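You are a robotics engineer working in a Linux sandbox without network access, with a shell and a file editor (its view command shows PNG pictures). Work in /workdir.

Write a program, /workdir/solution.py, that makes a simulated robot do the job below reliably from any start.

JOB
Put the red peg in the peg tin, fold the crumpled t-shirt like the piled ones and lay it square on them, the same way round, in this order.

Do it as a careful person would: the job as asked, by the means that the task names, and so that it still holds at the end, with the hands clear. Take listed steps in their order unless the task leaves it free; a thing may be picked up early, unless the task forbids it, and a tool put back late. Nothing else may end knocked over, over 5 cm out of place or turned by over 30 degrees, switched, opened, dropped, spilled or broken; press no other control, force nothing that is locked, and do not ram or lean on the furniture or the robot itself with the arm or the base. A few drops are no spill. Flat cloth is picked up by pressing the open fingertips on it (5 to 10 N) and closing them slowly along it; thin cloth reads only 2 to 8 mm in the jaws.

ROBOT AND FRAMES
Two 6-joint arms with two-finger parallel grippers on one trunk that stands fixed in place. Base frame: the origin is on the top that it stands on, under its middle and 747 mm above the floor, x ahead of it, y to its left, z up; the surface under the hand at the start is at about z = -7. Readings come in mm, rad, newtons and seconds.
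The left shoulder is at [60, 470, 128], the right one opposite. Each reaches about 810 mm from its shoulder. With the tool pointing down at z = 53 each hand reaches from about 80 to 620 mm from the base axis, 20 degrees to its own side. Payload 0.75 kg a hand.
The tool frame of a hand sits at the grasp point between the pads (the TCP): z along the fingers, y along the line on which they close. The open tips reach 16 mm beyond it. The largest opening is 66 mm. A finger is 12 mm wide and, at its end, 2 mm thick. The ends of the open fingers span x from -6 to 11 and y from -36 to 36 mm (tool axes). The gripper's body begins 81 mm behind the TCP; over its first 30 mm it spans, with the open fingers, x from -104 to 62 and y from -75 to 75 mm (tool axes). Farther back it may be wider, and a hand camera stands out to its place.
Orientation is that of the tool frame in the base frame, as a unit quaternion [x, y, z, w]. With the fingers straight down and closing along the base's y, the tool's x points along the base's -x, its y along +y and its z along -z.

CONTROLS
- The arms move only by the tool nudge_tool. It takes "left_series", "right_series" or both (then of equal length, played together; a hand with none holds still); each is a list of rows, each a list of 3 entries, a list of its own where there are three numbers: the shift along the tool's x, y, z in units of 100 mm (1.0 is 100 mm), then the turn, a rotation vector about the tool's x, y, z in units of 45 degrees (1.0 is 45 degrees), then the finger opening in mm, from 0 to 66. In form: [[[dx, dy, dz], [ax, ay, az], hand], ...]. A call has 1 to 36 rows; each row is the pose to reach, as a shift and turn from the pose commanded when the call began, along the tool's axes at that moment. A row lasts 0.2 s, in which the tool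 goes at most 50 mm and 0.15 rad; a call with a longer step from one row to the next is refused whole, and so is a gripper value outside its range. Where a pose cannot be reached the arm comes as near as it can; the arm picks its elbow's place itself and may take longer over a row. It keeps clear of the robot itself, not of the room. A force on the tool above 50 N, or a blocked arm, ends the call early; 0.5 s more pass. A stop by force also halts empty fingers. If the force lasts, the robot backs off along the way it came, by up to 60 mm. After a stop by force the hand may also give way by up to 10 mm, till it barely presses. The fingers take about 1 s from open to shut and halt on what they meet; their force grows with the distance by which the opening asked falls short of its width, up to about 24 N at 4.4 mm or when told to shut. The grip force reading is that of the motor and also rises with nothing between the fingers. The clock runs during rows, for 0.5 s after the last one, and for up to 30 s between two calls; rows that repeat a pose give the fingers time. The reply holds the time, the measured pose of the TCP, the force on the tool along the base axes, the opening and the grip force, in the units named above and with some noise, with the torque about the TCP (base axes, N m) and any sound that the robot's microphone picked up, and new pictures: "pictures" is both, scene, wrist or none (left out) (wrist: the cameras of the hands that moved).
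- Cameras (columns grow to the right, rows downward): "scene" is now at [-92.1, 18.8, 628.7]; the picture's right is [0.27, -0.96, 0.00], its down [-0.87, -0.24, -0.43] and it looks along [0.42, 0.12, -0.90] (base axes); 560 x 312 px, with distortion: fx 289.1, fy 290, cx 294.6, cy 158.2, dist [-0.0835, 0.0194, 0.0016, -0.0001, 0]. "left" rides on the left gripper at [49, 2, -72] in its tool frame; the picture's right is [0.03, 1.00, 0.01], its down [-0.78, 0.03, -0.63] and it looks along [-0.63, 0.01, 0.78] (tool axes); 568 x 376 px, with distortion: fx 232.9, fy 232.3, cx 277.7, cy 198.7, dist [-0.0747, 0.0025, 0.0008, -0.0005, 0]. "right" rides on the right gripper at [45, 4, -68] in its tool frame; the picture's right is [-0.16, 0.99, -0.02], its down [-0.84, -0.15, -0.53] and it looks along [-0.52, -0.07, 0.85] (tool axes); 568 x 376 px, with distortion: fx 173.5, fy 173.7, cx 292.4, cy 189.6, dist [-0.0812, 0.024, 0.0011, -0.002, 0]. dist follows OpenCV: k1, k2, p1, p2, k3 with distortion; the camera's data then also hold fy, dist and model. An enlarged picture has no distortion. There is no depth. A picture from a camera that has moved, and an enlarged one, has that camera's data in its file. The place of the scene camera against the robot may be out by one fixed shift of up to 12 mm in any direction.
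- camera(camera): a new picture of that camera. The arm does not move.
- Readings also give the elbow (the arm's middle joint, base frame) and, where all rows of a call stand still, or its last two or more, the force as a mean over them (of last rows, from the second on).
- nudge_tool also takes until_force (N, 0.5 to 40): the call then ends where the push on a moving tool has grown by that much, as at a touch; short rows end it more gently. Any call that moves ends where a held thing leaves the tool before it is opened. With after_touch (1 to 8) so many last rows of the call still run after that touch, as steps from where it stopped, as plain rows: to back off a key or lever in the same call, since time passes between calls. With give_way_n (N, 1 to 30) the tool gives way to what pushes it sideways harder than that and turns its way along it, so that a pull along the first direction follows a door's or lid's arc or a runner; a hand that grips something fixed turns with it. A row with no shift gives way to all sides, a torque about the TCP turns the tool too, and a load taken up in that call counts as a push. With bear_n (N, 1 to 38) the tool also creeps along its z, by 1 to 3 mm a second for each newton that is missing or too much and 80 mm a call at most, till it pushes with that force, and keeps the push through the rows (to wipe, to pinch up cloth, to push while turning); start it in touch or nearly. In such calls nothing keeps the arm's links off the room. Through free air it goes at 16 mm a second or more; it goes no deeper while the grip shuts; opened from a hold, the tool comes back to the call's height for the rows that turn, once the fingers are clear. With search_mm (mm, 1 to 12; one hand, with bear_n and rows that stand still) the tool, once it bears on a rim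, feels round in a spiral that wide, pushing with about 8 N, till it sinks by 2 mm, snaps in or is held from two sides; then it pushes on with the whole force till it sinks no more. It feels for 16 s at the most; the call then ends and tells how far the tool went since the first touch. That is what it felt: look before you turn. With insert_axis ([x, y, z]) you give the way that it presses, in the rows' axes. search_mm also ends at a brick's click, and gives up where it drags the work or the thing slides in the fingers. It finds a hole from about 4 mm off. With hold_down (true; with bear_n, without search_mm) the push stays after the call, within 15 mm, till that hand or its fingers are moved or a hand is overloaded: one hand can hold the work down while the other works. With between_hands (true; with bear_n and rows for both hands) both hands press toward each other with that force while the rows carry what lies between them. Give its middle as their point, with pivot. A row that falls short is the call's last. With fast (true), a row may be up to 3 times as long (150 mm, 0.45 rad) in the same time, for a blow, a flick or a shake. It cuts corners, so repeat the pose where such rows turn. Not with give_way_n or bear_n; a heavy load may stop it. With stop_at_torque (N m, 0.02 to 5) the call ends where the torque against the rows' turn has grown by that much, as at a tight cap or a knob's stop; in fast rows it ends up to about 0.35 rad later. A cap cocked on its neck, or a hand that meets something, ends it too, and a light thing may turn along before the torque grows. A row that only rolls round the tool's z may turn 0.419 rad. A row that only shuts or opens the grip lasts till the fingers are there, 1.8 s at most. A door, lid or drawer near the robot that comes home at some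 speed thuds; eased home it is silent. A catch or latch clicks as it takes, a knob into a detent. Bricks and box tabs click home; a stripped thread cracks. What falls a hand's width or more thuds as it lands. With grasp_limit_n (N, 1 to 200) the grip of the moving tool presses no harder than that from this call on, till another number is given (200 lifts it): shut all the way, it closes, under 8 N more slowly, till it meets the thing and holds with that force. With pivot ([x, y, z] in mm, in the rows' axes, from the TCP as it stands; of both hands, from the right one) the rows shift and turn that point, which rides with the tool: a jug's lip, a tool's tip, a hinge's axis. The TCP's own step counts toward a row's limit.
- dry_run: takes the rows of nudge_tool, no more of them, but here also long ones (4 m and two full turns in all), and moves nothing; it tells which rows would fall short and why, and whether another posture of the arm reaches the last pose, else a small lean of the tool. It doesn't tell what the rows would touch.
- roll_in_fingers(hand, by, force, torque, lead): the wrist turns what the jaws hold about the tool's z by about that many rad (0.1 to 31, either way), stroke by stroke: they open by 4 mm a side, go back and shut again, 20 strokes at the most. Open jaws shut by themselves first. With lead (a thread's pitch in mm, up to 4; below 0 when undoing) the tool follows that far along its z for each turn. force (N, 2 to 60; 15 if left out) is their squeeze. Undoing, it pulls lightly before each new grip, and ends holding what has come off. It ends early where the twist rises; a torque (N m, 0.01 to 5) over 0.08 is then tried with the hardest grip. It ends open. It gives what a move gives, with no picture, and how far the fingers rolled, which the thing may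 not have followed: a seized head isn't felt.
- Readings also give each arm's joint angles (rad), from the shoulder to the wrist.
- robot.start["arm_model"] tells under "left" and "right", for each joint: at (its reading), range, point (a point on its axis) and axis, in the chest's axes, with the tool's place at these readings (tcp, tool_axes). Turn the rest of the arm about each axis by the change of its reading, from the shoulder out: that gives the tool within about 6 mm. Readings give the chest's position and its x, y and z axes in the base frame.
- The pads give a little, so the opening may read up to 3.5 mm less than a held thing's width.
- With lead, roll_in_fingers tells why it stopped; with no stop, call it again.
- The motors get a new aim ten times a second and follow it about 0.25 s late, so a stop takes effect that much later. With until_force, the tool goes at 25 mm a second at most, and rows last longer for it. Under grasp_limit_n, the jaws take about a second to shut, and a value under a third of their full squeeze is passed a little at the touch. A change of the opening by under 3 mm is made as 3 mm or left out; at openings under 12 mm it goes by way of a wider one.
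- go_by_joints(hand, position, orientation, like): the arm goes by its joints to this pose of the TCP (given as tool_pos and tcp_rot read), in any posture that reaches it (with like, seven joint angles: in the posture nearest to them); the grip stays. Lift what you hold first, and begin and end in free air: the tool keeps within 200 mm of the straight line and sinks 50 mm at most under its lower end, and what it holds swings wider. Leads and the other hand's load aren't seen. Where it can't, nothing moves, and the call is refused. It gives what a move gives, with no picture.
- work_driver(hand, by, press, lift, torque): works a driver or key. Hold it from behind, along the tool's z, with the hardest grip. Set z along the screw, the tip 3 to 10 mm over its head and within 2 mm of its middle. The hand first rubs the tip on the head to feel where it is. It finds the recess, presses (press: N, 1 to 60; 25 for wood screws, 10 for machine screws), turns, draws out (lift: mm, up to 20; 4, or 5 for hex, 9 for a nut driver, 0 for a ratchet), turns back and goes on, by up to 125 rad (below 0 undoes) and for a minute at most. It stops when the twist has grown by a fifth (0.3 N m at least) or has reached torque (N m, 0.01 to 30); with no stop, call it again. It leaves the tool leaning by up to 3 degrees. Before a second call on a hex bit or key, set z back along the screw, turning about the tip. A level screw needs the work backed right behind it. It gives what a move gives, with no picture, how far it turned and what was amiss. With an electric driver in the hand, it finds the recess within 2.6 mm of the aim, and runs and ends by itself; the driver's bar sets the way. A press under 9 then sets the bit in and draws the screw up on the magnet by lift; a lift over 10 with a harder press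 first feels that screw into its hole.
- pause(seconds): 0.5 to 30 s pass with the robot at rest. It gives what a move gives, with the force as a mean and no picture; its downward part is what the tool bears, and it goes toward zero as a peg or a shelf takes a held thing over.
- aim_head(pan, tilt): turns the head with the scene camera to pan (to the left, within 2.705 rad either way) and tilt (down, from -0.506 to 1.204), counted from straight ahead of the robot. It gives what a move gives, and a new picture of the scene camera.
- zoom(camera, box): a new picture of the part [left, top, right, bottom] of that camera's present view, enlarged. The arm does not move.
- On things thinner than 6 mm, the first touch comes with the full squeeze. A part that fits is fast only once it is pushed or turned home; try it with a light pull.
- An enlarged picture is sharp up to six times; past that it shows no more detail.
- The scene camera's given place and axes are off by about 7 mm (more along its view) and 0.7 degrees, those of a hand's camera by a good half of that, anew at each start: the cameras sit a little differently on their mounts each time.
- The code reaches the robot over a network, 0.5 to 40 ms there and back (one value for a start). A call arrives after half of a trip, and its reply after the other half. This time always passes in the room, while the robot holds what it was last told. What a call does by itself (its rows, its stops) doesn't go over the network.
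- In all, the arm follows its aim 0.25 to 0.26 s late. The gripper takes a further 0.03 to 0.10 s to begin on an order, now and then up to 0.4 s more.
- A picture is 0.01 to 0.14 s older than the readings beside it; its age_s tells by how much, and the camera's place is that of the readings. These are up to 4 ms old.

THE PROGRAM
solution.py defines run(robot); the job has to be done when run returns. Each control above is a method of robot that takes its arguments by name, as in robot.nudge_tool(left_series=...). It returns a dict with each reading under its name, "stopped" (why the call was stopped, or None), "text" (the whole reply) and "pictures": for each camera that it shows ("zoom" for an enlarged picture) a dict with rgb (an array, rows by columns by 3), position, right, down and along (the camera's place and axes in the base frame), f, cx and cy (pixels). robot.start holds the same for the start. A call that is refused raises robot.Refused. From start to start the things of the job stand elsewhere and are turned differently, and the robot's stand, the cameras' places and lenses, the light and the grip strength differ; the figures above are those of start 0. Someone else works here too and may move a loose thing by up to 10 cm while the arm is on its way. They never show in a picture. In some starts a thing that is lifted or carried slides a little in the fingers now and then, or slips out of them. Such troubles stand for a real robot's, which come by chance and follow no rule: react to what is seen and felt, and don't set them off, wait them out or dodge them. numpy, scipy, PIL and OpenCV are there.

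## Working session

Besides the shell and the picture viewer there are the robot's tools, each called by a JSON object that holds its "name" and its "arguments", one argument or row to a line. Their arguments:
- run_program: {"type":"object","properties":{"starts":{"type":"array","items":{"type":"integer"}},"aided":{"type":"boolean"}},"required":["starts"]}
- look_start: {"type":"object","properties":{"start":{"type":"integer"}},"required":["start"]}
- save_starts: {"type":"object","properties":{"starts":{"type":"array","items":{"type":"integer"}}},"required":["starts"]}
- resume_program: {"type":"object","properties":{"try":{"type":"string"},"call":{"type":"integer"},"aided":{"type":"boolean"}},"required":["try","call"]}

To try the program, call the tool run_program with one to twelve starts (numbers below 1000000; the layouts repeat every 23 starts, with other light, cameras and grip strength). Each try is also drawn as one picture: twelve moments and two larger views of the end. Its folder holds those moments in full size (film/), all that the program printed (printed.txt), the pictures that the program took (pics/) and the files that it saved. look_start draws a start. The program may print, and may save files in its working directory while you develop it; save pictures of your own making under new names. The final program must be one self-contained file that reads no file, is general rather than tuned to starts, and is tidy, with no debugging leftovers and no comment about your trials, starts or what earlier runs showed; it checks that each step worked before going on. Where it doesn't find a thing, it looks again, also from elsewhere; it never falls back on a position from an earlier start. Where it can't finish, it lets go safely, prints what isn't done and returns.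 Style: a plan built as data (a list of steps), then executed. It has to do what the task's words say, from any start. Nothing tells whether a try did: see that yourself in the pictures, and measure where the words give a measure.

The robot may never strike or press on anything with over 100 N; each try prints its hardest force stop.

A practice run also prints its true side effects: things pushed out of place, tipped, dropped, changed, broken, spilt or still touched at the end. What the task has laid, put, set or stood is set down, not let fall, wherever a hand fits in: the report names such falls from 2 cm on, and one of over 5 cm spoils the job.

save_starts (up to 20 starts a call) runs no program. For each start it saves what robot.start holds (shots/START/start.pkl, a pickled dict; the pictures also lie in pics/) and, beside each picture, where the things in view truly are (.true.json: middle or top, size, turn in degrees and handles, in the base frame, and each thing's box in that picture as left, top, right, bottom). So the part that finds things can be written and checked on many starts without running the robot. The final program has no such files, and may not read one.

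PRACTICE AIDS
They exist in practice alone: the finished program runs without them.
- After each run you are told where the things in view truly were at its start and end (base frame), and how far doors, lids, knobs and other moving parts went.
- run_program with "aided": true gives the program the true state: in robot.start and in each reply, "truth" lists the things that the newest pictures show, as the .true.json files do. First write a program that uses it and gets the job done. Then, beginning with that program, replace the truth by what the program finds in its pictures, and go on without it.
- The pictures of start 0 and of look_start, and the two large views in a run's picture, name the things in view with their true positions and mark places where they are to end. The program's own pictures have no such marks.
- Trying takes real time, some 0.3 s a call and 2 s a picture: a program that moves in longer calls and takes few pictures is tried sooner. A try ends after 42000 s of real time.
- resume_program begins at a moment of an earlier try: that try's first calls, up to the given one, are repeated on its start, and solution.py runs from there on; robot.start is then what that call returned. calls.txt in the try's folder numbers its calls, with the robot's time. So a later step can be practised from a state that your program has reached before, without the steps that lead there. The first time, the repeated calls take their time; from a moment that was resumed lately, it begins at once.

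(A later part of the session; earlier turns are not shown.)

```bash
cd /workdir; cat src/50_spread.py src/60_fold.py; cat dev/dbg.py dev/f2.py mk.sh
```

```text
# ---------------------------------------------------------------- steps: spreading the shirt

LENGTH, HALF_BODY, HALF_SPAN = 455.0, 161.0, 212.0  # of the spread shirt
SLEEVE_U, SHOULDER_U = 115.0, 25.0  # from the collar's tips toward the hem
COLLAR_X = 90.0
WORK_REGION = ((30, -220), (600, 390))


def other(hand):
    return HANDS[1 - HANDS.index(hand)]


def see_shirt(job, *heights, region=WORK_REGION):
    view = job.view(region)
    outlines = loose_cloth(view, job.pile, *heights)
    top(view, traceback.extract_stack()[-2].name, lines=outlines)  # DEV
    if not outlines:
        raise Trouble("cannot see the shirt")
    return outlines


def plan_lane(job):
    """Choose where the spread shirt will lie: clear of tin, pile and basket, yet in reach of both hands."""
    job.pile = job.seek("the pile", find_pile, TABLE)
    job.pile = find_pile(job.view(around(job.pile.centre, 165))) or job.pile
    job.tin = job.seek("the peg tin", find_tin, PEG_REGION)
    things = [(job.tin.outline, 3.0), (job.pile.outline, 1.5)] + [(job.basket, 1.0)] * (job.basket is not None)
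    border = [(u, side * np.interp(u, (30, 90, 175, 195), (100, HALF_SPAN, HALF_SPAN, HALF_BODY + 8)))
              for u in range(30, 460, 12) for side in (-1, 1)]

    def cost(lane):
        points = [lane.point(*uv) for uv in border]
        overlap = sum(weight * max(0, *(depth_in(thing, p) + 8 for p in points)) for thing, weight in things)
        return overlap + 0.8 * abs(lane.yaw) + 0.25 * lane.point(SLEEVE_U, 0)[1]

    job.lane = min((Box(vec(COLLAR_X, y), yaw) for y in range(30, 200, 5) for yaw in (0, 4, 8, 12)), key=cost)
    log('lane', job.lane, cost(job.lane))  # DEV


def level_grip(job, hand, xy, yaw, opening):
    """A pose whose fingertips close level with the table, across `yaw`, leaning as little as will do."""
    for lean in sorted(range(-44, 45, 4), key=abs):
        if all(job.arms.reaches(hand, job.above(xy, z), pointing(yaw, lean)) for z in (-5, 70)):
            return Way(job.above(xy, 0), pointing(yaw, lean), opening)
    return Way(job.above(xy, 0), job.arms.leaning(hand, job.above(xy, 70)).rot, opening)


def both_hands(job, half, path):
    """Ways for two hands that stay `half` either side of the lane, through (x, height, least lean)."""
    return {h: [job.arms.leaning(h, job.above(job.lane.point(x - COLLAR_X, SIDE[h] * half), z), yaw, lean)
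                for x, z, lean, yaw in path] for h in HANDS}


def take_sleeves(job):
    """Lift the heap by the tip that sticks out most; the opposite sleeve then trails on the table."""
    arms = job.arms
    heap = see_shirt(job, 8, region=TABLE)[0]
    middle = heap.mean(0)
    tip = max(tips_of(heap), key=lambda t: np.linalg.norm(t.point - middle) + 20 * t.outward @ unit((350, 0) - middle))
    job.pinch({"left": level_grip(job, "left", tip.point - 25 * tip.outward, heading(tip.outward), 40)})
    yaw = V.get('twist', 0)
    job.carry({"left": [arms.leaning("left", job.above(tip.point + (20, 20), 150), heading(tip.outward)),
                        arms.leaning("left", (300, 120, 370), -30, 30), arms.leaning("left", (400, 100, 520), yaw, 50),
                        arms.leaning("left", (415, 100, 465), yaw, 50), arms.leaning("left", (500, 110, 330), yaw, 45)]})
    tips = [t for t in tips_of(see_shirt(job, 8, region=((200, -80), (560, 300)))[0], 60) if t.point[0] < 470]
    tip = max(tips, key=lambda t: t.point @ direction(155))
    spot = tip.point - 24 * tip.outward
    log('tips', tips, spot)  # DEV
    job.pinch({"right": level_grip(job, "right", spot, np.clip(heading(-tip.outward), 20, 90), 40)})


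def lay_by_sleeves(job):
    """Stretch the shirt between its sleeves and draw it onto the table, so that its hem lies flat."""
    ways = both_hands(job, 200, [(500, 365, 40, None), (500, 285, 30, None), (360, 135, 10, None),
                                 (260, 60, 0, None), (190, 50, 0, None)])
    job.carry(ways)
    job.arms.grip(HANDS, 40)
    job.park()


def lay_by_hem(job):
    """Lift the shirt by the corners of its hem and lay it out flat, collar toward the robot."""
    outline = see_shirt(job, 3)[0]
    corners = {h: outline[np.argmax(outline @ direction(job.lane.yaw + SIDE[h] * 40))] for h in HANDS}
    hem = corners["left"] - corners["right"]
    log('hem', corners, np.linalg.norm(hem))  # DEV
    if not 270 < np.linalg.norm(hem) < 350:
        raise Trouble("the hem does not lie open")
    yaw = heading(hem) - 90
    job.pinch({h: level_grip(job, h, Box(corners[h], yaw).point(-14, -SIDE[h] * 21), yaw, 38) for h in HANDS})
    a = job.lane.yaw
    job.carry(both_hands(job, 129, [(400, 255, 10, a), (230, 477, 55, a), (75, 477, 55, a)]))
    job.carry(both_hands(job, 129, [(112, 417, 50, a), (280, 207, 10, a), (450, 57, 0, a), (525, 12, 0, a)]))


# ---------------------------------------------------------------- steps: folding

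HALF_FOLDED = 91.0


def fit_shirt(outlines, frame, hands):
    """The frame at the collar of a spread shirt, from the unfolded sides of its body."""
    for _ in range(2):
        shape = Shape(outlines, frame)
        near, far = (np.mean([SIDE[h] * (shape.side(h, u, u + 60) - HALF_BODY + 3) for h in hands]) for u in (215, 310))
        slope = (far - near) / 95
        collar = shape.end(-1, -70, 70, 90)
        frame = Box(frame.point(collar, near + slope * (collar - 245)), frame.yaw + heading((1, slope)))
    return frame


def find_collar(outlines, frame):
    """The point midway between the two tips of the collar."""
    points = Shape(outlines, frame).points
    points = points[(points[:, 0] < points[:, 0].min() + 45) & (np.abs(points[:, 1]) < 110)]

    def tips(v):
        return [points[np.argmin(points[:, 0] + 0.5 * np.abs(points[:, 1] - v - side * 53))] for side in (-1, 1)]

    def blunt(v):
        return sum(t[0] + 0.5 * abs(t[1] - v - side * 53) for side, t in zip((-1, 1), tips(v)))

    return frame.point(*np.mean(tips(min(range(-50, 51, 2), key=blunt)), axis=0))


def fold_over(job, side, holds):
    """Both hands lay one side over the back; `holds` gives each hand's u, its distance from the middle and its yaw."""
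    arms, shirt, s = job.arms, job.shirt, SIDE[side]
    ways = {}
    for hand, (u, out, line, yaw) in holds.items():
        radius = out - line
        ways[hand] = [arms.leaning(hand, job.above(shirt.point(u - 8 * a / np.pi, s * (line + radius * np.cos(a))),
                                                   12 + 0.9 * radius * np.sin(a) + 0.12 * radius * a / np.pi), yaw)
                      for a in np.linspace(0, np.pi, 8)[2:]]
    job.carry(ways)
    for _ in range(3):
        shape = Shape(see_shirt(job, 7, region=((30, -130), (600, 280))), shirt)
        excess = {h: shape.side(side, *((35, 110) if u < 250 else (300, 400)), 70) - HALF_FOLDED
                  for h, (u, *_) in holds.items()}
        log('excess', excess, [round(float(shape.side(side, u, u + 30))) if np.isfinite(shape.side(side, u, u + 30)) else None for u in range(30, 450, 30)])  # DEV
        pulls = {h: np.clip(1.7 * e, 0, 45) for h, e in excess.items() if e > 4}
        if not pulls:
            break
        job.carry({h: Way(arms.aim[h].tip - s * pull * at(shirt.axes[1], 0)) for h, pull in pulls.items()})
    arms.grip(HANDS, 20)
    arms.move({h: [Way(arms.aim[h].tip + at(-s * 6 * shirt.axes[1], 12)),
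                   arms.leaning(h, arms.aim[h].tip + 80 * UP, holds[h][3])] for h in HANDS})
    job.park()


def fold_right(job):
    """The right hand keeps its hem corner and the left takes the right sleeve."""
    arms = job.arms
    arms.grip(["left"], 22)
    arms.move({"left": Way(arms.aim["left"].tip + vec(0, 15, 10))})
    job.park(["left"])
    outlines = see_shirt(job, 4)
    collar = find_collar(outlines, job.lane)
    shape = Shape(outlines, job.lane)
    waist = job.lane.point(320, (shape.side("left", 280, 360) - shape.side("right", 280, 360)) / 2)
    shirt = Box(collar, heading(waist - collar))
    out = Shape(outlines, shirt).side("right", SLEEVE_U - 15, SLEEVE_U + 15) - 20
    log('flat', shirt, out, shape.side("left", 280, 360) + shape.side("right", 280, 360))  # DEV
    job.pinch({"left": level_grip(job, "left", shirt.point(SLEEVE_U, -out), shirt.yaw, 34)})
    drag = max(shirt.point(SLEEVE_U, 0)[1] - 50, 0)
    hem_u = shirt.local(arms.tip("right")[:2])[0]
    job.shirt = shirt = Box(shirt.point(0, -drag), shirt.yaw)
    holds = {"left": (SLEEVE_U, out, 115, shirt.yaw), "right": (hem_u, 129, 102, shirt.yaw)}
    job.carry({h: arms.leaning(h, job.above(shirt.point(u, 14 - out), 50), yaw) for h, (u, out, _, yaw) in holds.items()})
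    outlines = see_shirt(job, 4)
    job.shirt = frame_from_left(outlines, shirt)
    log('dragged', shirt, job.shirt)  # DEV
    fold_over(job, "right", holds)


def frame_from_left(outlines, frame):
    collar = find_collar(outlines, frame)
    waist = frame.point(380, Shape(outlines, frame).side("left", 340, 420) - HALF_BODY + 3)
    return Box(collar, heading(waist - collar))


def fold_left(job):
    """The left hand takes the left hem corner and the right the left sleeve."""
    outlines = see_shirt(job, 4)
    job.shirt = shirt = frame_from_left(outlines, job.shirt)
    shape = Shape(outlines, shirt)
    hem_u, hem_out = shape.end(1, 105, 140) - 15, shape.side("left", 420, 440) - 19
    out = shape.side("left", SLEEVE_U - 15, SLEEVE_U + 15) - 20
    log('left', shirt, hem_u, hem_out, out, [round(float(shape.side('right', u, u + 30))) for u in range(30, 430, 30)])  # DEV
    job.pinch({"left": level_grip(job, "left", shirt.point(hem_u, hem_out), shirt.yaw, 34),
               "right": level_grip(job, "right", shirt.point(SLEEVE_U, out), shirt.yaw, 32)})
    fold_over(job, "left", {"left": (hem_u, hem_out - 6, 104, shirt.yaw), "right": (SLEEVE_U, out, 130, None)})


def side_grip(hand, yaw, slant, lean, flip):
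    """Fingers leaned in from the side; `slant` swings them ahead, and `flip` (0 to 180) turns the jaws over."""
    return pointing(yaw - SIDE[hand] * (90 - slant), lean) * turn(SIDE[hand] * (90 - flip))


def scoop(job, edges, opening, depth):
    """Slide each hand's lower finger under a side of the cloth ({hand: (xy, rot)}) and shut it."""
    inward = {h: -SIDE[h] * at(job.shirt.axes[1], 0) for h in edges}
    ways = {}
    for hand, (xy, rot) in edges.items():
        across = rot.apply((0, 1, 0))
        ways[hand] = Way(job.above(xy, 0) + np.sign(across[2]) * across * opening / 2 - 14 * inward[hand], rot, opening)
    job.hover(ways, 10)
    for hand in edges:
        job.arms.bear(hand, force=4)
        job.arms.bear(hand, 6, (14 + depth + 5) * inward[hand], 4)
    job.arms.grip(edges, 0)


def hold_ways(job, frame, half, path):
    """Ways for two side grips through (u, height, slant, lean, flip)."""
    return {h: [Way(job.above(frame.point(u, SIDE[h] * half), z), side_grip(h, frame.yaw, *angles))
                for u, z, *angles in path] for h in HANDS}


def fold_in_half(job):
    """Take the hem from both sides and turn it over onto the shoulders."""
    arms = job.arms
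    outlines = see_shirt(job, 7, region=((30, -130), (600, 280)))
    shape = Shape(outlines, job.shirt)
    collar = find_collar(outlines, job.shirt)
    waist = job.shirt.point(400, (shape.side("left", 370, 430) - shape.side("right", 370, 430)) / 2)
    job.shirt = shirt = Box(collar, heading(waist - collar))
    shape = Shape(outlines, shirt)
    log('strip', shirt, *[[round(float(shape.side(h, u, u + 30))) for u in range(30, 430, 30)] for h in HANDS])  # DEV
    grip_u = {h: shape.end(1, SIDE[h] * 45, SIDE[h] * 80) - 26 for h in HANDS}
    out = {h: shape.side(h, grip_u[h] - 15, grip_u[h] + 10) for h in HANDS}
    scoop(job, {h: (shirt.point(grip_u[h], SIDE[h] * out[h]), side_grip(h, shirt.yaw, 0, 42, 180)) for h in HANDS}, 36, 20)
    job.check_hold(HANDS, 1.5)
    half = np.linalg.norm(arms.tip("left") - arms.tip("right")) / 2 - 2
    pull = max(160 - collar[0], 0)
    job.shirt = shirt = Box(shirt.point(pull, 0), shirt.yaw)
    start, end = np.mean(list(grip_u.values())), SHOULDER_U + 26 + 12
    job.carry(hold_ways(job, shirt, half, [(start, 35, 20, 44, 175)]))
    middle, radius = (start + end) / 2, (start - end) / 2
    angles = [(15, 42, 150), (10, 38, 125), (5, 30, 100), (10, 25, 70), (22, 25, 40), (35, 32, 12)]
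    job.carry(hold_ways(job, shirt, half, [(middle + radius * np.cos(a), 20 + 0.85 * radius * np.sin(a) + 25 * a / np.pi, *grip)
                                           for a, grip in zip(np.linspace(0, np.pi, 7)[1:], angles)]))
    outlines = see_shirt(job, 6, region=((60, -130), (460, 240)))
    job.shirt = shirt = Box(find_collar(outlines, shirt), shirt.yaw)
    log('landing', shirt, half)  # DEV
    ways = hold_ways(job, shirt, half, [(SHOULDER_U + 26, 24, 38, 36, 3)])
    job.carry({h: w[0]._replace(tip=w[0].tip - arms.lag(h)) for h, w in ways.items()})
    let_go(job, shirt, 45)


def let_go(job, frame, out):
    """Open the side grips and draw them out level."""
    arms = job.arms
    arms.grip(HANDS, 20)
    arms.move({h: [Way(arms.aim[h].tip + at(SIDE[h] * d * frame.axes[1], z)) for d, z in ((32, 3), (out, 50))]
               for h in HANDS}, speed=120)


def lay_on_pile(job):
    """Take the packet by its shoulders, all layers, and turn it face up onto the pile."""
    arms, shirt = job.arms, job.shirt
    arms.move({h: Way(arms.aim[h].tip + at(SIDE[h] * 30 * shirt.axes[1], 60)) for h in HANDS})
    outlines = see_shirt(job, 6, 16, region=((60, -130), (460, 240)))
    job.shirt = shirt = Box(find_collar(outlines, shirt), shirt.yaw)
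    shape = Shape(outlines, shirt)
    grip_u = V.get('grip_u', 58)
    length = shape.end(1, -60, 60)
    log('packet', shirt, length, *[[round(float(shape.side(h, u, u + 30))) for u in range(30, 200, 30)] for h in HANDS])  # DEV
    scoop(job, {h: (shirt.point(grip_u, SIDE[h] * shape.side(h, 45, 110, 70)), side_grip(h, 0, 40, 39, 0)) for h in HANDS}, 56, 22)
    see_shirt(job, 6, 16, region=((60, -130), (460, 240)))  # DEV
    job.check_hold(HANDS, 3)
    half = np.linalg.norm(arms.tip("left") - arms.tip("right")) / 2 - 3
    grip = shirt.local((arms.tip("left") + arms.tip("right"))[:2] / 2)
    log('grip', grip, half)  # DEV
    job.carry(hold_ways(job, shirt, half, [(grip[0] + 15, 90, 35, 32, 25), (grip[0] + 50, 180, 20, 35, 60), (grip[0] + 70, 280, 0, 42, 90)]))
    pile = job.pile._replace(yaw=wrap(job.pile.yaw, 180))
    radius, rear = length - grip[0], -length / 2
    # (along the pile, height, flip, left slant and lean, right slant and lean)
    path = [(215 - pile.centre[0], 290, 95, (-5, 55), (-25, 30)), (60 - pile.centre[0], 285, 105, (-30, 60), (-55, 32)),
            (rear + 5, 270, 120, (-50, 64), (-65, 42)), (rear + 10, PILE_HEIGHT + radius, 125, (-50, 64), (-65, 45))]
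    for a, flip, left, right in ((65, 135, (-42, 60), (-65, 45)), (40, 150, (-36, 55), (-62, 44)),
                                 (18, 165, (-32, 50), (-58, 42)), (0, 175, (-30, 46), (-55, 42))):
        path.append((rear + radius * direction(a)[0], PILE_HEIGHT + 22 + (radius - 18) * direction(a)[1], flip, left, right))
    ways = {h: [Way(job.above(pile.point(u, SIDE[h] * half), z), side_grip(h, 0, *angles[k], flip))
                for u, z, flip, *angles in path] for k, h in enumerate(HANDS)}
    job.carry({h: w[:4] for h, w in ways.items()})
    top(job.view(around(pile.centre, 190)), 'down', 45, lines=[pile.outline])  # DEV
    job.carry({h: w[4:] for h, w in ways.items()})
    top(job.view(around(pile.centre, 190)), 'laid', 60, lines=[pile.outline])  # DEV
    let_go(job, pile, 36)
    arms.move({h: arms.leaning(h, job.above(pile.point(260 - pile.centre[0], SIDE[h] * 130), 190)) for h in HANDS})
    job.park()
    top(job.view(around(pile.centre, 190)), 'final', 60, lines=[pile.outline])  # DEV


import os,time,pickle,glob,traceback
np.set_printoptions(precision=1,suppress=True,linewidth=200)
T0=time.time();LOG=open('log.txt','w');TRUTH={};NCALL=[0];REC=[];JOB=[None];NS=[0]
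START=int(os.getcwd().split('start')[-1].split('_')[0])
def log(*a): print(*a,file=LOG,flush=True)
class Spy:
    def __init__(s,r):
        s.r=r;s.Refused=r.Refused;s.start=r.start;s.note(r.start)
    def note(s,r):
        for t in r.get('truth',[]):
            if 'centre' in t: TRUTH[t['name']+('2' if t['name'].startswith('folded') and t['centre'][2]<16 else '')]=t
    def __getattr__(s,n):
        def f(**k):
            r=getattr(s.r,n)(**k);NCALL[0]+=1;s.note(r);J=JOB[0]
            if n in('nudge_tool','go_by_joints') and J:
                hs=[h for h in HANDS if h+'_series' in k or k.get('hand')==h];old=J.arms.reading;J.arms.reading=r
                ex=[l[:110] for l in r['text'].split('\n') if not l.startswith(('left_','right_','chest','head','t:','left joints','right joints','stops so'))]
                st=[f.name for f in traceback.extract_stack()[:-1] if f.name not in('play','move','<module>','run','go','_run_code','_run_module_code','run_path','_run_module_as_main')]
                log(f"#{NCALL[0]} t={r['t']}",'>'.join(st[-2:]),*[f"{h[0]}{J.arms.tip(h).round().astype(int)} o{r[h+'_opening']} F{np.round(r[h+'_contact_force']).astype(int)}" for h in hs],ex or '');J.arms.reading=old
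            return r
        return f
def shirt(): return TRUTH.get('green t-shirt')
def tshirt(msg=''):
    t=shirt()
    if t: log('   shirt',msg,np.array(t['own_corners']+[t['neck']]).astype(int).tolist(),t['lies_open'],t['top_z'])
def keep(name,obj):
    NS[0]+=1;pickle.dump((obj,dict(TRUTH),state(JOB[0])),open(f'k_{NS[0]:02d}_{name}.pkl','wb'))
def top(v,name,z=3,lines=(),pts=()):
    im=v.above(v.picture.rgb[:,:,::-1],z).astype('uint8');px=lambda q:np.round((np.asarray(q)[...,:2]-v.low)/GRID).astype('int32')[...,::-1]
    for a in range(-100,700,100):
        for c in range(-400,500,100): cv2.circle(im,px(vec(a,c)).tolist(),2 if a==300 or c==0 else 1,(255,255,0),-1)
    t=shirt()
    for q in (t['own_corners']+[t['neck']] if t else ()): cv2.circle(im,px(q).tolist(),2,(0,0,255),-1)
    for l in lines: cv2.polylines(im,[px(l)],True,(0,255,255),1)
    for q in pts: cv2.circle(im,px(q).tolist(),3,(255,0,255),1)
    keep(name,(v.picture.data,(v.low,v.xy[-1,-1]+1)));cv2.imwrite(f'top_{NS[0]:02d}_{name}.png',im[::-1,::-1]);tshirt(name)
def state(J):
    A=J.arms
    return ({k:(('Box',tuple(v)) if isinstance(v,Box) else v) for k,v in J.__dict__.items() if k not in('robot','arms')},{h:tuple(w) for h,w in A.aim.items()},A.offset,{k:v for k,v in A.reading.items() if k not in('pictures','truth')},NCALL[0])
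def mark(J,name):
    J.arms.reading=J.robot.pause(seconds=0.5);r=J.arms.reading
    pickle.dump(state(J),open('/workdir/aims/s%d_%.0f_%d.pkl'%(START,r['t']*10,time.time()*1000),'wb'));log(f'== {name}: resume at call {NCALL[0]} t={r["t"]} real={time.time()-T0:.0f}')
def begin(robot):
    robot=Spy(robot);r=robot.start
    if 'arm_model' not in r: r['arm_model']=pickle.load(open('/workdir/shots/0/start.pkl','rb'))['arm_model']
    J=JOB[0]=Job(robot)
    for f in sorted(glob.glob('/workdir/aims/s%d_*'%START),key=os.path.getmtime) if r['t']>0 else ():
        d,aim,off,q,n=pickle.load(open(f,'rb'))
        if abs(q['t']-r['t'])<0.35 and all(np.abs(np.array(q[h+'_tool_pos'])-r[h+'_tool_pos']).max()<1.5 for h in HANDS):
            J.__dict__.update({k:(Box(*v[1]) if isinstance(v,tuple) and len(v)==2 and isinstance(v[0],str) else v) for k,v in d.items()});J.arms.aim={h:Way(*w) for h,w in aim.items()};J.arms.offset=off;NCALL[0]=n;log('restored',n)
    return J
def go(J,*steps):
    for s in steps:
        try: s(J)
        except Trouble as e:
            print('TROUBLE',s.__name__,e);log('TROUBLE',s.__name__,e);mark(J,'trouble');return False
        mark(J,s.__name__)
    return True
V={}
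def run(robot):
    J=begin(robot);go(J,calibrate,stow_peg,plan_lane,take_sleeves,lay_by_sleeves,lay_by_hem,fold_right,fold_left,fold_in_half,lay_on_pile)
cat src/[0-8]*.py dev/dbg.py dev/$1.py > solution.py; python3 -m py_compile solution.py
```

{"name": "run_program", "arguments": {
  "starts": [0,1,2,4,5,8,9,12,13,17,18,19],
  "aided": true
}}

```text
start 0: the program ran to its end; ended at 143 s after 94 calls; force stops 0; side effects: ft shirt is still touched; picture: runs/039_start0/film.png
truly, at the start (base frame, mm): red peg middle [97.0, -36.0, 1.0], turned 22.0 degrees; peg tin top [259.0, -184.0, -3.0], turned -94.0 degrees; green t-shirt middle [123.0, 217.0, 18.0], its own corners (two of the hem, then the upper outer ends) [[137.0, 205.0, -6.0], [124.0, 270.0, -6.0], [116.0, 312.0, -2.0], [160.0, 126.0, -6.0]], the middle of its top edge [161.0, 325.0, -6.0], 24% lying open; blue peg middle [279.0, -161.0, 5.0], turned -94.0 degrees; peg tin middle [259.0, -184.0, 10.0], turned -94.0 degrees; washing basket middle [462.0, 547.0, 30.0], turned 11.0 degrees; folded green t-shirt middle [36.0, -235.0, 24.0], turned -93.0 degrees; folded green t-shirt middle [47.0, -231.0, 3.0], turned -95.0 degrees
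truly, at the end (base frame, mm): red peg middle [260.0, -202.0, 4.0], turned 87.0 degrees; peg tin top [263.0, -180.0, -3.0], turned -94.0 degrees; green t-shirt middle [288.0, 85.0, 0.0], its own corners (two of the hem, then the upper outer ends) [[504.0, 187.0, -6.0], [507.0, -13.0, -1.0], [209.0, 2.0, 17.0], [199.0, 255.0, -6.0]], the middle of its top edge [103.0, 55.0, -6.0], 73% lying open; blue peg middle [284.0, -157.0, 5.0], turned -92.0 degrees; peg tin middle [263.0, -180.0, 10.0], turned -94.0 degrees; folded green t-shirt middle [47.0, -231.0, 3.0], turned -95.0 degrees; folded green t-shirt middle [36.0, -235.0, 24.0], turned -93.0 degrees
TROUBLE fold_right a move was cut short

start 1: the program ran to its end; ended at 195 s after 125 calls; force stops 0; side effects: ft shirt is still touched; picture: runs/039_start1/film.png
truly, at the start (base frame, mm): red peg middle [273.0, 63.0, 6.0], turned -23.0 degrees; peg tin top [337.0, -160.0, 1.0], turned -117.0 degrees; green t-shirt middle [82.0, 176.0, 23.0], its own corners (two of the hem, then the upper outer ends) [[96.0, 164.0, -1.0], [84.0, 230.0, -1.0], [77.0, 271.0, 3.0], [118.0, 84.0, -1.0]], the middle of its top edge [122.0, 284.0, -1.0], 24% lying open; blue peg middle [366.0, -145.0, 9.0], turned -117.0 degrees; peg tin middle [337.0, -160.0, 14.0], turned -117.0 degrees; folded green t-shirt middle [8.0, -235.0, 29.0], turned -95.0 degrees; folded green t-shirt middle [18.0, -234.0, 8.0], turned -98.0 degrees; washing basket middle [464.0, 498.0, 31.0], turned 42.0 degrees
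truly, at the end (base frame, mm): red peg middle [334.0, -178.0, 9.0], turned -123.0 degrees; peg tin top [339.0, -171.0, 1.0], turned -120.0 degrees; green t-shirt middle [299.0, 57.0, 40.0], its own corners (two of the hem, then the upper outer ends) [[282.0, 78.0, 129.0], [325.0, -1.0, 145.0], [266.0, 27.0, 18.0], [232.0, 103.0, 16.0]], the middle of its top edge [166.0, 44.0, -1.0], 28% lying open; blue peg middle [369.0, -157.0, 9.0], turned -120.0 degrees; peg tin middle [339.0, -171.0, 14.0], turned -120.0 degrees; folded green t-shirt middle [18.0, -234.0, 8.0], turned -98.0 degrees; folded green t-shirt middle [8.0, -235.0, 29.0], turned -95.0 degrees; washing basket middle [464.0, 498.0, 31.0], turned 42.0 degrees
TROUBLE fold_in_half a move was cut short

start 2: the program ran to its end; ended at 143 s after 99 calls; force stops 0; side effects: none; picture: runs/039_start2/film.png
truly, at the start (base frame, mm): red peg middle [186.0, 58.0, 6.0], turned -177.0 degrees; peg tin top [360.0, -199.0, 2.0], turned -96.0 degrees; green t-shirt middle [171.0, 227.0, 24.0], its own corners (two of the hem, then the upper outer ends) [[190.0, 226.0, -1.0], [140.0, 270.0, -1.0], [108.0, 298.0, 3.0], [256.0, 177.0, -1.0]], the middle of its top edge [136.0, 336.0, -1.0], 24% lying open; blue peg middle [380.0, -175.0, 10.0], turned -96.0 degrees; peg tin middle [360.0, -199.0, 14.0], turned -96.0 degrees; washing basket middle [375.0, 636.0, 34.0], turned 4.0 degrees; folded green t-shirt middle [103.0, -227.0, 29.0], turned -89.0 degrees; folded green t-shirt middle [113.0, -227.0, 8.0], turned -92.0 degrees
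truly, at the end (base frame, mm): red peg middle [362.0, -209.0, 10.0], turned -91.0 degrees; peg tin top [366.0, -194.0, 2.0], turned -96.0 degrees; green t-shirt middle [293.0, 90.0, 7.0], its own corners (two of the hem, then the upper outer ends) [[497.0, 213.0, 0.0], [497.0, -29.0, 10.0], [193.0, -5.0, 19.0], [218.0, 218.0, -1.0]], the middle of its top edge [109.0, 66.0, 0.0], 68% lying open; blue peg middle [387.0, -171.0, 10.0], turned -95.0 degrees; peg tin middle [366.0, -194.0, 14.0], turned -96.0 degrees; folded green t-shirt middle [105.0, -217.0, 29.0], turned -87.0 degrees; folded green t-shirt middle [112.0, -229.0, 8.0], turned -92.0 degrees
TROUBLE fold_left a hand did not get to its place

start 4: the program crashed; ended at 40 s after 31 calls; force stops 0; side effects: none; picture: runs/039_start4/film.png
truly, at the start (base frame, mm): red peg middle [286.0, 109.0, 3.0], turned 86.0 degrees; peg tin top [311.0, -159.0, -1.0], turned -94.0 degrees; green t-shirt middle [151.0, 206.0, 20.0], its own corners (two of the hem, then the upper outer ends) [[170.0, 207.0, -4.0], [116.0, 246.0, -4.0], [82.0, 271.0, 0.0], [240.0, 164.0, -4.0]], the middle of its top edge [105.0, 311.0, -4.0], 24% lying open; blue peg middle [332.0, -136.0, 8.0], turned -94.0 degrees; peg tin middle [311.0, -159.0, 13.0], turned -94.0 degrees; washing basket middle [414.0, 529.0, 30.0], turned 35.0 degrees; folded green t-shirt middle [35.0, -241.0, 26.0], turned -91.0 degrees; folded green t-shirt middle [45.0, -239.0, 5.0], turned -93.0 degrees
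truly, at the end (base frame, mm): red peg middle [286.0, 109.0, 3.0], turned 86.0 degrees; peg tin top [311.0, -159.0, -1.0], turned -94.0 degrees; green t-shirt middle [151.0, 206.0, 20.0], its own corners (two of the hem, then the upper outer ends) [[170.0, 207.0, -4.0], [116.0, 246.0, -4.0], [82.0, 271.0, 0.0], [240.0, 164.0, -4.0]], the middle of its top edge [105.0, 311.0, -4.0], 24% lying open; washing basket middle [414.0, 529.0, 30.0], turned 35.0 degrees; peg tin middle [311.0, -159.0, 13.0], turned -94.0 degrees; blue peg middle [332.0, -136.0, 8.0], turned -94.0 degrees; folded green t-shirt middle [35.0, -241.0, 26.0], turned -91.0 degrees; folded green t-shirt middle [45.0, -239.0, 5.0], turned -93.0 degrees
Traceback (most recent call last):
  File "solution.py", line 998, in run
    J=begin(robot);go(J,calibrate,stow_peg,plan_lane,take_sleeves,lay_by_sleeves,lay_by_hem,fold_right,fold_left,fold_in_half,lay_on_pile)
                   ~~^^^^^^^^^^^^^^^^^^^^^^^^^^^^^^^^^^^^^^^^^^^^^^^^^^^^^^^^^^^^^^^^^^^^^^^^^^^^^^^^^^^^^^^^^^^^^^^^^^^^^^^^^^^^^^^^^^^^^
  File "solution.py", line 991, in go
    try: s(J)
         ~^^^
  File "solution.py", line 612, in stow_peg
    hand, take, bring, lay = peg_holds(job, peg, job.tin.centre)
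                             ~~~~~~~~~^^^^^^^^^^^^^^^^^^^^^^^^^^
  File "solution.py", line 602, in peg_holds
    return hand, take[0], rots(place, job.arms.bearing(hand, place))[0], lay[0]
                          ~~~~~~~~~~~~~~~~~~~~~~~~~~~~~~~~~~~~~~~~~~^^^
IndexError: list index out of range

start 5: the program ran to its end; ended at 217 s after 138 calls; force stops 1, the hardest at 66 N; side effects: ft shirt is still touched; picture: runs/039_start5/film.png
truly, at the start (base frame, mm): red peg middle [129.0, -20.0, 0.0], turned 166.0 degrees; peg tin top [283.0, -207.0, -4.0], turned -105.0 degrees; green t-shirt middle [121.0, 207.0, 18.0], its own corners (two of the hem, then the upper outer ends) [[136.0, 195.0, -7.0], [122.0, 260.0, -7.0], [113.0, 301.0, -3.0], [160.0, 116.0, -7.0]], the middle of its top edge [157.0, 316.0, -6.0], 24% lying open; blue peg middle [307.0, -189.0, 4.0], turned -105.0 degrees; peg tin middle [283.0, -207.0, 9.0], turned -105.0 degrees; folded green t-shirt middle [39.0, -248.0, 23.0], turned -84.0 degrees; folded green t-shirt middle [50.0, -242.0, 2.0], turned -86.0 degrees; washing basket middle [364.0, 581.0, 27.0], turned -55.0 degrees
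truly, at the end (base frame, mm): red peg middle [283.0, -223.0, 4.0], turned -105.0 degrees; peg tin top [288.0, -207.0, -4.0], turned -105.0 degrees; green t-shirt middle [265.0, 55.0, 6.0], its own corners (two of the hem, then the upper outer ends) [[195.0, 120.0, 3.0], [190.0, -22.0, 36.0], [223.0, -9.0, 9.0], [234.0, 144.0, 0.0]], the middle of its top edge [143.0, 55.0, -6.0], 33% lying open; blue peg middle [312.0, -190.0, 4.0], turned -105.0 degrees; peg tin middle [288.0, -207.0, 9.0], turned -105.0 degrees; folded green t-shirt middle [50.0, -242.0, 2.0], turned -86.0 degrees; folded green t-shirt middle [39.0, -248.0, 23.0], turned -84.0 degrees; washing basket middle [364.0, 581.0, 27.0], turned -55.0 degrees
TROUBLE lay_on_pile the left hand has no hold

start 8: the program ran to its end; ended at 113 s after 76 calls; force stops 0; side effects: ft shirt is still touched; picture: runs/039_start8/film.png
truly, at the start (base frame, mm): red peg middle [147.0, -29.0, 1.0], turned -46.0 degrees; peg tin top [306.0, -216.0, -3.0], turned -92.0 degrees; green t-shirt middle [196.0, 206.0, 19.0], its own corners (two of the hem, then the upper outer ends) [[213.0, 198.0, -5.0], [183.0, 258.0, -5.0], [164.0, 295.0, -1.0], [257.0, 128.0, -6.0]], the middle of its top edge [203.0, 321.0, -5.0], 24% lying open; blue peg middle [326.0, -192.0, 5.0], turned -92.0 degrees; peg tin middle [306.0, -216.0, 10.0], turned -92.0 degrees; folded green t-shirt middle [67.0, -242.0, 25.0], turned -87.0 degrees; folded green t-shirt middle [80.0, -236.0, 3.0], turned -90.0 degrees
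truly, at the end (base frame, mm): red peg middle [296.0, -231.0, 5.0], turned 97.0 degrees; peg tin top [306.0, -216.0, -3.0], turned -92.0 degrees; green t-shirt middle [256.0, 41.0, 1.0], its own corners (two of the hem, then the upper outer ends) [[430.0, 205.0, -5.0], [473.0, -61.0, -1.0], [201.0, -193.0, 3.0], [148.0, 231.0, -6.0]], the middle of its top edge [180.0, -14.0, -4.0], 75% lying open; blue peg middle [326.0, -192.0, 5.0], turned -90.0 degrees; peg tin middle [306.0, -216.0, 10.0], turned -92.0 degrees; washing basket middle [438.0, 610.0, 31.0], turned 1.0 degrees
TROUBLE lay_by_hem the right hand has no hold

start 9: the program ran to its end; ended at 151 s after 99 calls; force stops 0; side effects: none; picture: runs/039_start9/film.png
truly, at the start (base frame, mm): red peg middle [252.0, 42.0, 6.0], turned -20.0 degrees; peg tin top [318.0, -135.0, 3.0], turned -61.0 degrees; green t-shirt middle [198.0, 171.0, 24.0], its own corners (two of the hem, then the upper outer ends) [[216.0, 168.0, 0.0], [170.0, 217.0, 0.0], [141.0, 247.0, 4.0], [279.0, 114.0, -1.0]], the middle of its top edge [171.0, 283.0, 0.0], 24% lying open; blue peg middle [322.0, -102.0, 10.0], turned -61.0 degrees; peg tin middle [318.0, -135.0, 16.0], turned -61.0 degrees; washing basket middle [497.0, 622.0, 32.0], turned 2.0 degrees; folded green t-shirt middle [57.0, -188.0, 30.0], turned -90.0 degrees; folded green t-shirt middle [67.0, -184.0, 9.0], turned -92.0 degrees
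truly, at the end (base frame, mm): red peg middle [317.0, -152.0, 11.0], turned 119.0 degrees; peg tin top [318.0, -135.0, 3.0], turned -61.0 degrees; green t-shirt middle [329.0, 93.0, 6.0], its own corners (two of the hem, then the upper outer ends) [[484.0, 170.0, 0.0], [497.0, -45.0, 7.0], [230.0, 80.0, 10.0], [296.0, 269.0, 0.0]], the middle of its top edge [139.0, 99.0, 0.0], 66% lying open; blue peg middle [322.0, -102.0, 10.0], turned -61.0 degrees; peg tin middle [318.0, -135.0, 16.0], turned -61.0 degrees; folded green t-shirt middle [67.0, -184.0, 9.0], turned -92.0 degrees; folded green t-shirt middle [57.0, -188.0, 30.0], turned -90.0 degrees
TROUBLE fold_left a hand did not get to its place

start 12: the program ran to its end; ended at 149 s after 99 calls; force stops 0; side effects: none; picture: runs/039_start12/film.png
truly, at the start (base frame, mm): red peg middle [110.0, 3.0, 6.0], turned 65.0 degrees; peg tin top [325.0, -128.0, 3.0], turned -77.0 degrees; green t-shirt middle [135.0, 174.0, 24.0], its own corners (two of the hem, then the upper outer ends) [[151.0, 166.0, 0.0], [125.0, 227.0, 0.0], [108.0, 265.0, 4.0], [191.0, 93.0, 0.0]], the middle of its top edge [149.0, 288.0, 0.0], 24% lying open; blue peg middle [339.0, -97.0, 10.0], turned -77.0 degrees; peg tin middle [325.0, -128.0, 15.0], turned -77.0 degrees; folded green t-shirt middle [32.0, -235.0, 30.0], turned -97.0 degrees; folded green t-shirt middle [42.0, -234.0, 9.0], turned -100.0 degrees; washing basket middle [495.0, 568.0, 34.0], turned 11.0 degrees
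truly, at the end (base frame, mm): red peg middle [337.0, -178.0, 10.0], turned 110.0 degrees; peg tin top [335.0, -163.0, 3.0], turned -71.0 degrees; green t-shirt middle [292.0, 89.0, 6.0], its own corners (two of the hem, then the upper outer ends) [[528.0, 194.0, 1.0], [458.0, -34.0, 13.0], [182.0, 49.0, 33.0], [208.0, 300.0, 13.0]], the middle of its top edge [105.0, 74.0, 0.0], 69% lying open; washing basket middle [495.0, 568.0, 34.0], turned 11.0 degrees; peg tin middle [335.0, -163.0, 15.0], turned -71.0 degrees; blue peg middle [349.0, -129.0, 10.0], turned -66.0 degrees; folded green t-shirt middle [32.0, -235.0, 30.0], turned -97.0 degrees; folded green t-shirt middle [42.0, -234.0, 9.0], turned -100.0 degrees
TROUBLE fold_left the right hand cannot reach [233. 280.  70.]

start 13: the program ran to its end; ended at 243 s after 146 calls; force stops 0; side effects: none; picture: runs/039_start13/film.png
truly, at the start (base frame, mm): red peg middle [318.0, -11.0, 6.0], turned -63.0 degrees; peg tin top [234.0, -275.0, 3.0], turned -106.0 degrees; green t-shirt middle [171.0, 163.0, 24.0], its own corners (two of the hem, then the upper outer ends) [[190.0, 162.0, 0.0], [142.0, 208.0, 0.0], [111.0, 237.0, 4.0], [254.0, 110.0, -1.0]], the middle of its top edge [140.0, 274.0, 0.0], 24% lying open; blue peg middle [259.0, -255.0, 11.0], turned -106.0 degrees; peg tin middle [234.0, -275.0, 17.0], turned -106.0 degrees; washing basket middle [459.0, 440.0, 32.0], turned -22.0 degrees; folded green t-shirt middle [-18.0, -229.0, 29.0], turned -91.0 degrees
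truly, at the end (base frame, mm): red peg middle [224.0, -279.0, 11.0], turned 82.0 degrees; peg tin top [234.0, -275.0, 3.0], turned -106.0 degrees; green t-shirt middle [-6.0, -206.0, 52.0], its own corners (two of the hem, then the upper outer ends) [[88.0, -67.0, 10.0], [60.0, -300.0, 49.0], [-3.0, -314.0, 54.0], [12.0, -113.0, 42.0]], the middle of its top edge [87.0, -211.0, 44.0], 29% lying open; washing basket middle [459.0, 440.0, 32.0], turned -22.0 degrees; peg tin middle [234.0, -275.0, 17.0], turned -106.0 degrees; blue peg middle [260.0, -255.0, 11.0], turned -104.0 degrees; folded green t-shirt middle [-18.0, -229.0, 29.0], turned -91.0 degrees; folded green t-shirt middle [-5.0, -222.0, 8.0], turned -93.0 degrees

start 17: the program ran to its end; ended at 202 s after 136 calls; force stops 1, the hardest at 67 N; side effects: ft shirt is still touched; picture: runs/039_start17/film.png
truly, at the start (base frame, mm): red peg middle [302.0, 114.0, 5.0], turned -155.0 degrees; peg tin top [338.0, -138.0, 1.0], turned -73.0 degrees; green t-shirt middle [176.0, 220.0, 23.0], its own corners (two of the hem, then the upper outer ends) [[191.0, 209.0, -2.0], [174.0, 273.0, -1.0], [162.0, 314.0, 3.0], [220.0, 132.0, -2.0]], the middle of its top edge [206.0, 331.0, -1.0], 24% lying open; blue peg middle [348.0, -107.0, 10.0], turned -73.0 degrees; peg tin middle [338.0, -138.0, 16.0], turned -73.0 degrees; washing basket middle [491.0, 604.0, 33.0], turned -3.0 degrees; folded green t-shirt middle [56.0, -254.0, 28.0], turned -91.0 degrees; folded green t-shirt middle [66.0, -251.0, 7.0], turned -93.0 degrees
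truly, at the end (base frame, mm): red peg middle [345.0, -158.0, 10.0], turned 107.0 degrees; peg tin top [338.0, -138.0, 1.0], turned -73.0 degrees; green t-shirt middle [262.0, 75.0, 12.0], its own corners (two of the hem, then the upper outer ends) [[180.0, 112.0, 4.0], [205.0, -6.0, 30.0], [249.0, 44.0, 12.0], [260.0, 165.0, 6.0]], the middle of its top edge [150.0, 78.0, -1.0], 30% lying open; blue peg middle [349.0, -106.0, 10.0], turned -75.0 degrees; peg tin middle [338.0, -138.0, 16.0], turned -73.0 degrees; folded green t-shirt middle [66.0, -251.0, 7.0], turned -93.0 degrees; folded green t-shirt middle [56.0, -254.0, 28.0], turned -91.0 degrees
TROUBLE lay_on_pile the left hand has no hold

start 18: the program ran to its end; ended at 142 s after 92 calls; force stops 0; side effects: ft shirt is still touched; picture: runs/039_start18/film.png
truly, at the start (base frame, mm): red peg middle [118.0, 27.0, -1.0], turned 6.0 degrees; peg tin top [384.0, -84.0, -5.0], turned -76.0 degrees; green t-shirt middle [117.0, 213.0, 16.0], its own corners (two of the hem, then the upper outer ends) [[133.0, 203.0, -8.0], [111.0, 266.0, -8.0], [97.0, 306.0, -4.0], [167.0, 128.0, -9.0]], the middle of its top edge [140.0, 326.0, -8.0], 24% lying open; blue peg middle [396.0, -55.0, 3.0], turned -76.0 degrees; peg tin middle [384.0, -84.0, 9.0], turned -76.0 degrees; folded green t-shirt middle [61.0, -244.0, 22.0], turned -88.0 degrees; washing basket middle [455.0, 585.0, 26.0], turned -23.0 degrees; folded green t-shirt middle [71.0, -240.0, 1.0], turned -91.0 degrees
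truly, at the end (base frame, mm): red peg middle [401.0, -129.0, 3.0], turned 104.0 degrees; peg tin top [391.0, -107.0, -5.0], turned -75.0 degrees; green t-shirt middle [321.0, 108.0, -2.0], its own corners (two of the hem, then the upper outer ends) [[533.0, 243.0, -6.0], [530.0, 30.0, 6.0], [211.0, 90.0, 22.0], [210.0, 316.0, 2.0]], the middle of its top edge [128.0, 75.0, -8.0], 72% lying open; blue peg middle [405.0, -74.0, 3.0], turned -74.0 degrees; peg tin middle [391.0, -107.0, 9.0], turned -75.0 degrees; folded green t-shirt middle [71.0, -240.0, 1.0], turned -91.0 degrees; folded green t-shirt middle [61.0, -244.0, 22.0], turned -88.0 degrees
TROUBLE fold_right a move was cut short

start 19: the program ran to its end; ended at 230 s after 147 calls; force stops 2, the hardest at 65 N; side effects: none; picture: runs/039_start19/film.png
truly, at the start (base frame, mm): red peg middle [251.0, -32.0, 2.0], turned 99.0 degrees; peg tin top [304.0, -222.0, -2.0], turned -101.0 degrees; green t-shirt middle [50.0, 159.0, 19.0], its own corners (two of the hem, then the upper outer ends) [[69.0, 156.0, -5.0], [24.0, 206.0, -5.0], [-5.0, 236.0, -1.0], [130.0, 101.0, -6.0]], the middle of its top edge [26.0, 272.0, -5.0], 24% lying open; blue peg middle [328.0, -200.0, 6.0], turned -101.0 degrees; peg tin middle [304.0, -222.0, 12.0], turned -101.0 degrees; folded green t-shirt middle [0.0, -231.0, 25.0], turned -86.0 degrees; folded green t-shirt middle [10.0, -226.0, 4.0], turned -89.0 degrees
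truly, at the end (base frame, mm): red peg middle [301.0, -233.0, 6.0], turned 81.0 degrees; peg tin top [305.0, -222.0, -2.0], turned -101.0 degrees; green t-shirt middle [-6.0, -243.0, 51.0], its own corners (two of the hem, then the upper outer ends) [[66.0, -173.0, 48.0], [59.0, -312.0, 47.0], [30.0, -299.0, 52.0], [-17.0, -183.0, 62.0]], the middle of its top edge [91.0, -226.0, 37.0], 26% lying open; washing basket middle [348.0, 521.0, 29.0], turned -3.0 degrees; peg tin middle [305.0, -222.0, 12.0], turned -101.0 degrees; blue peg middle [334.0, -197.0, 6.0], turned -98.0 degrees; folded green t-shirt middle [0.0, -231.0, 25.0], turned -86.0 degrees; folded green t-shirt middle [10.0, -226.0, 4.0], turned -89.0 degrees
```

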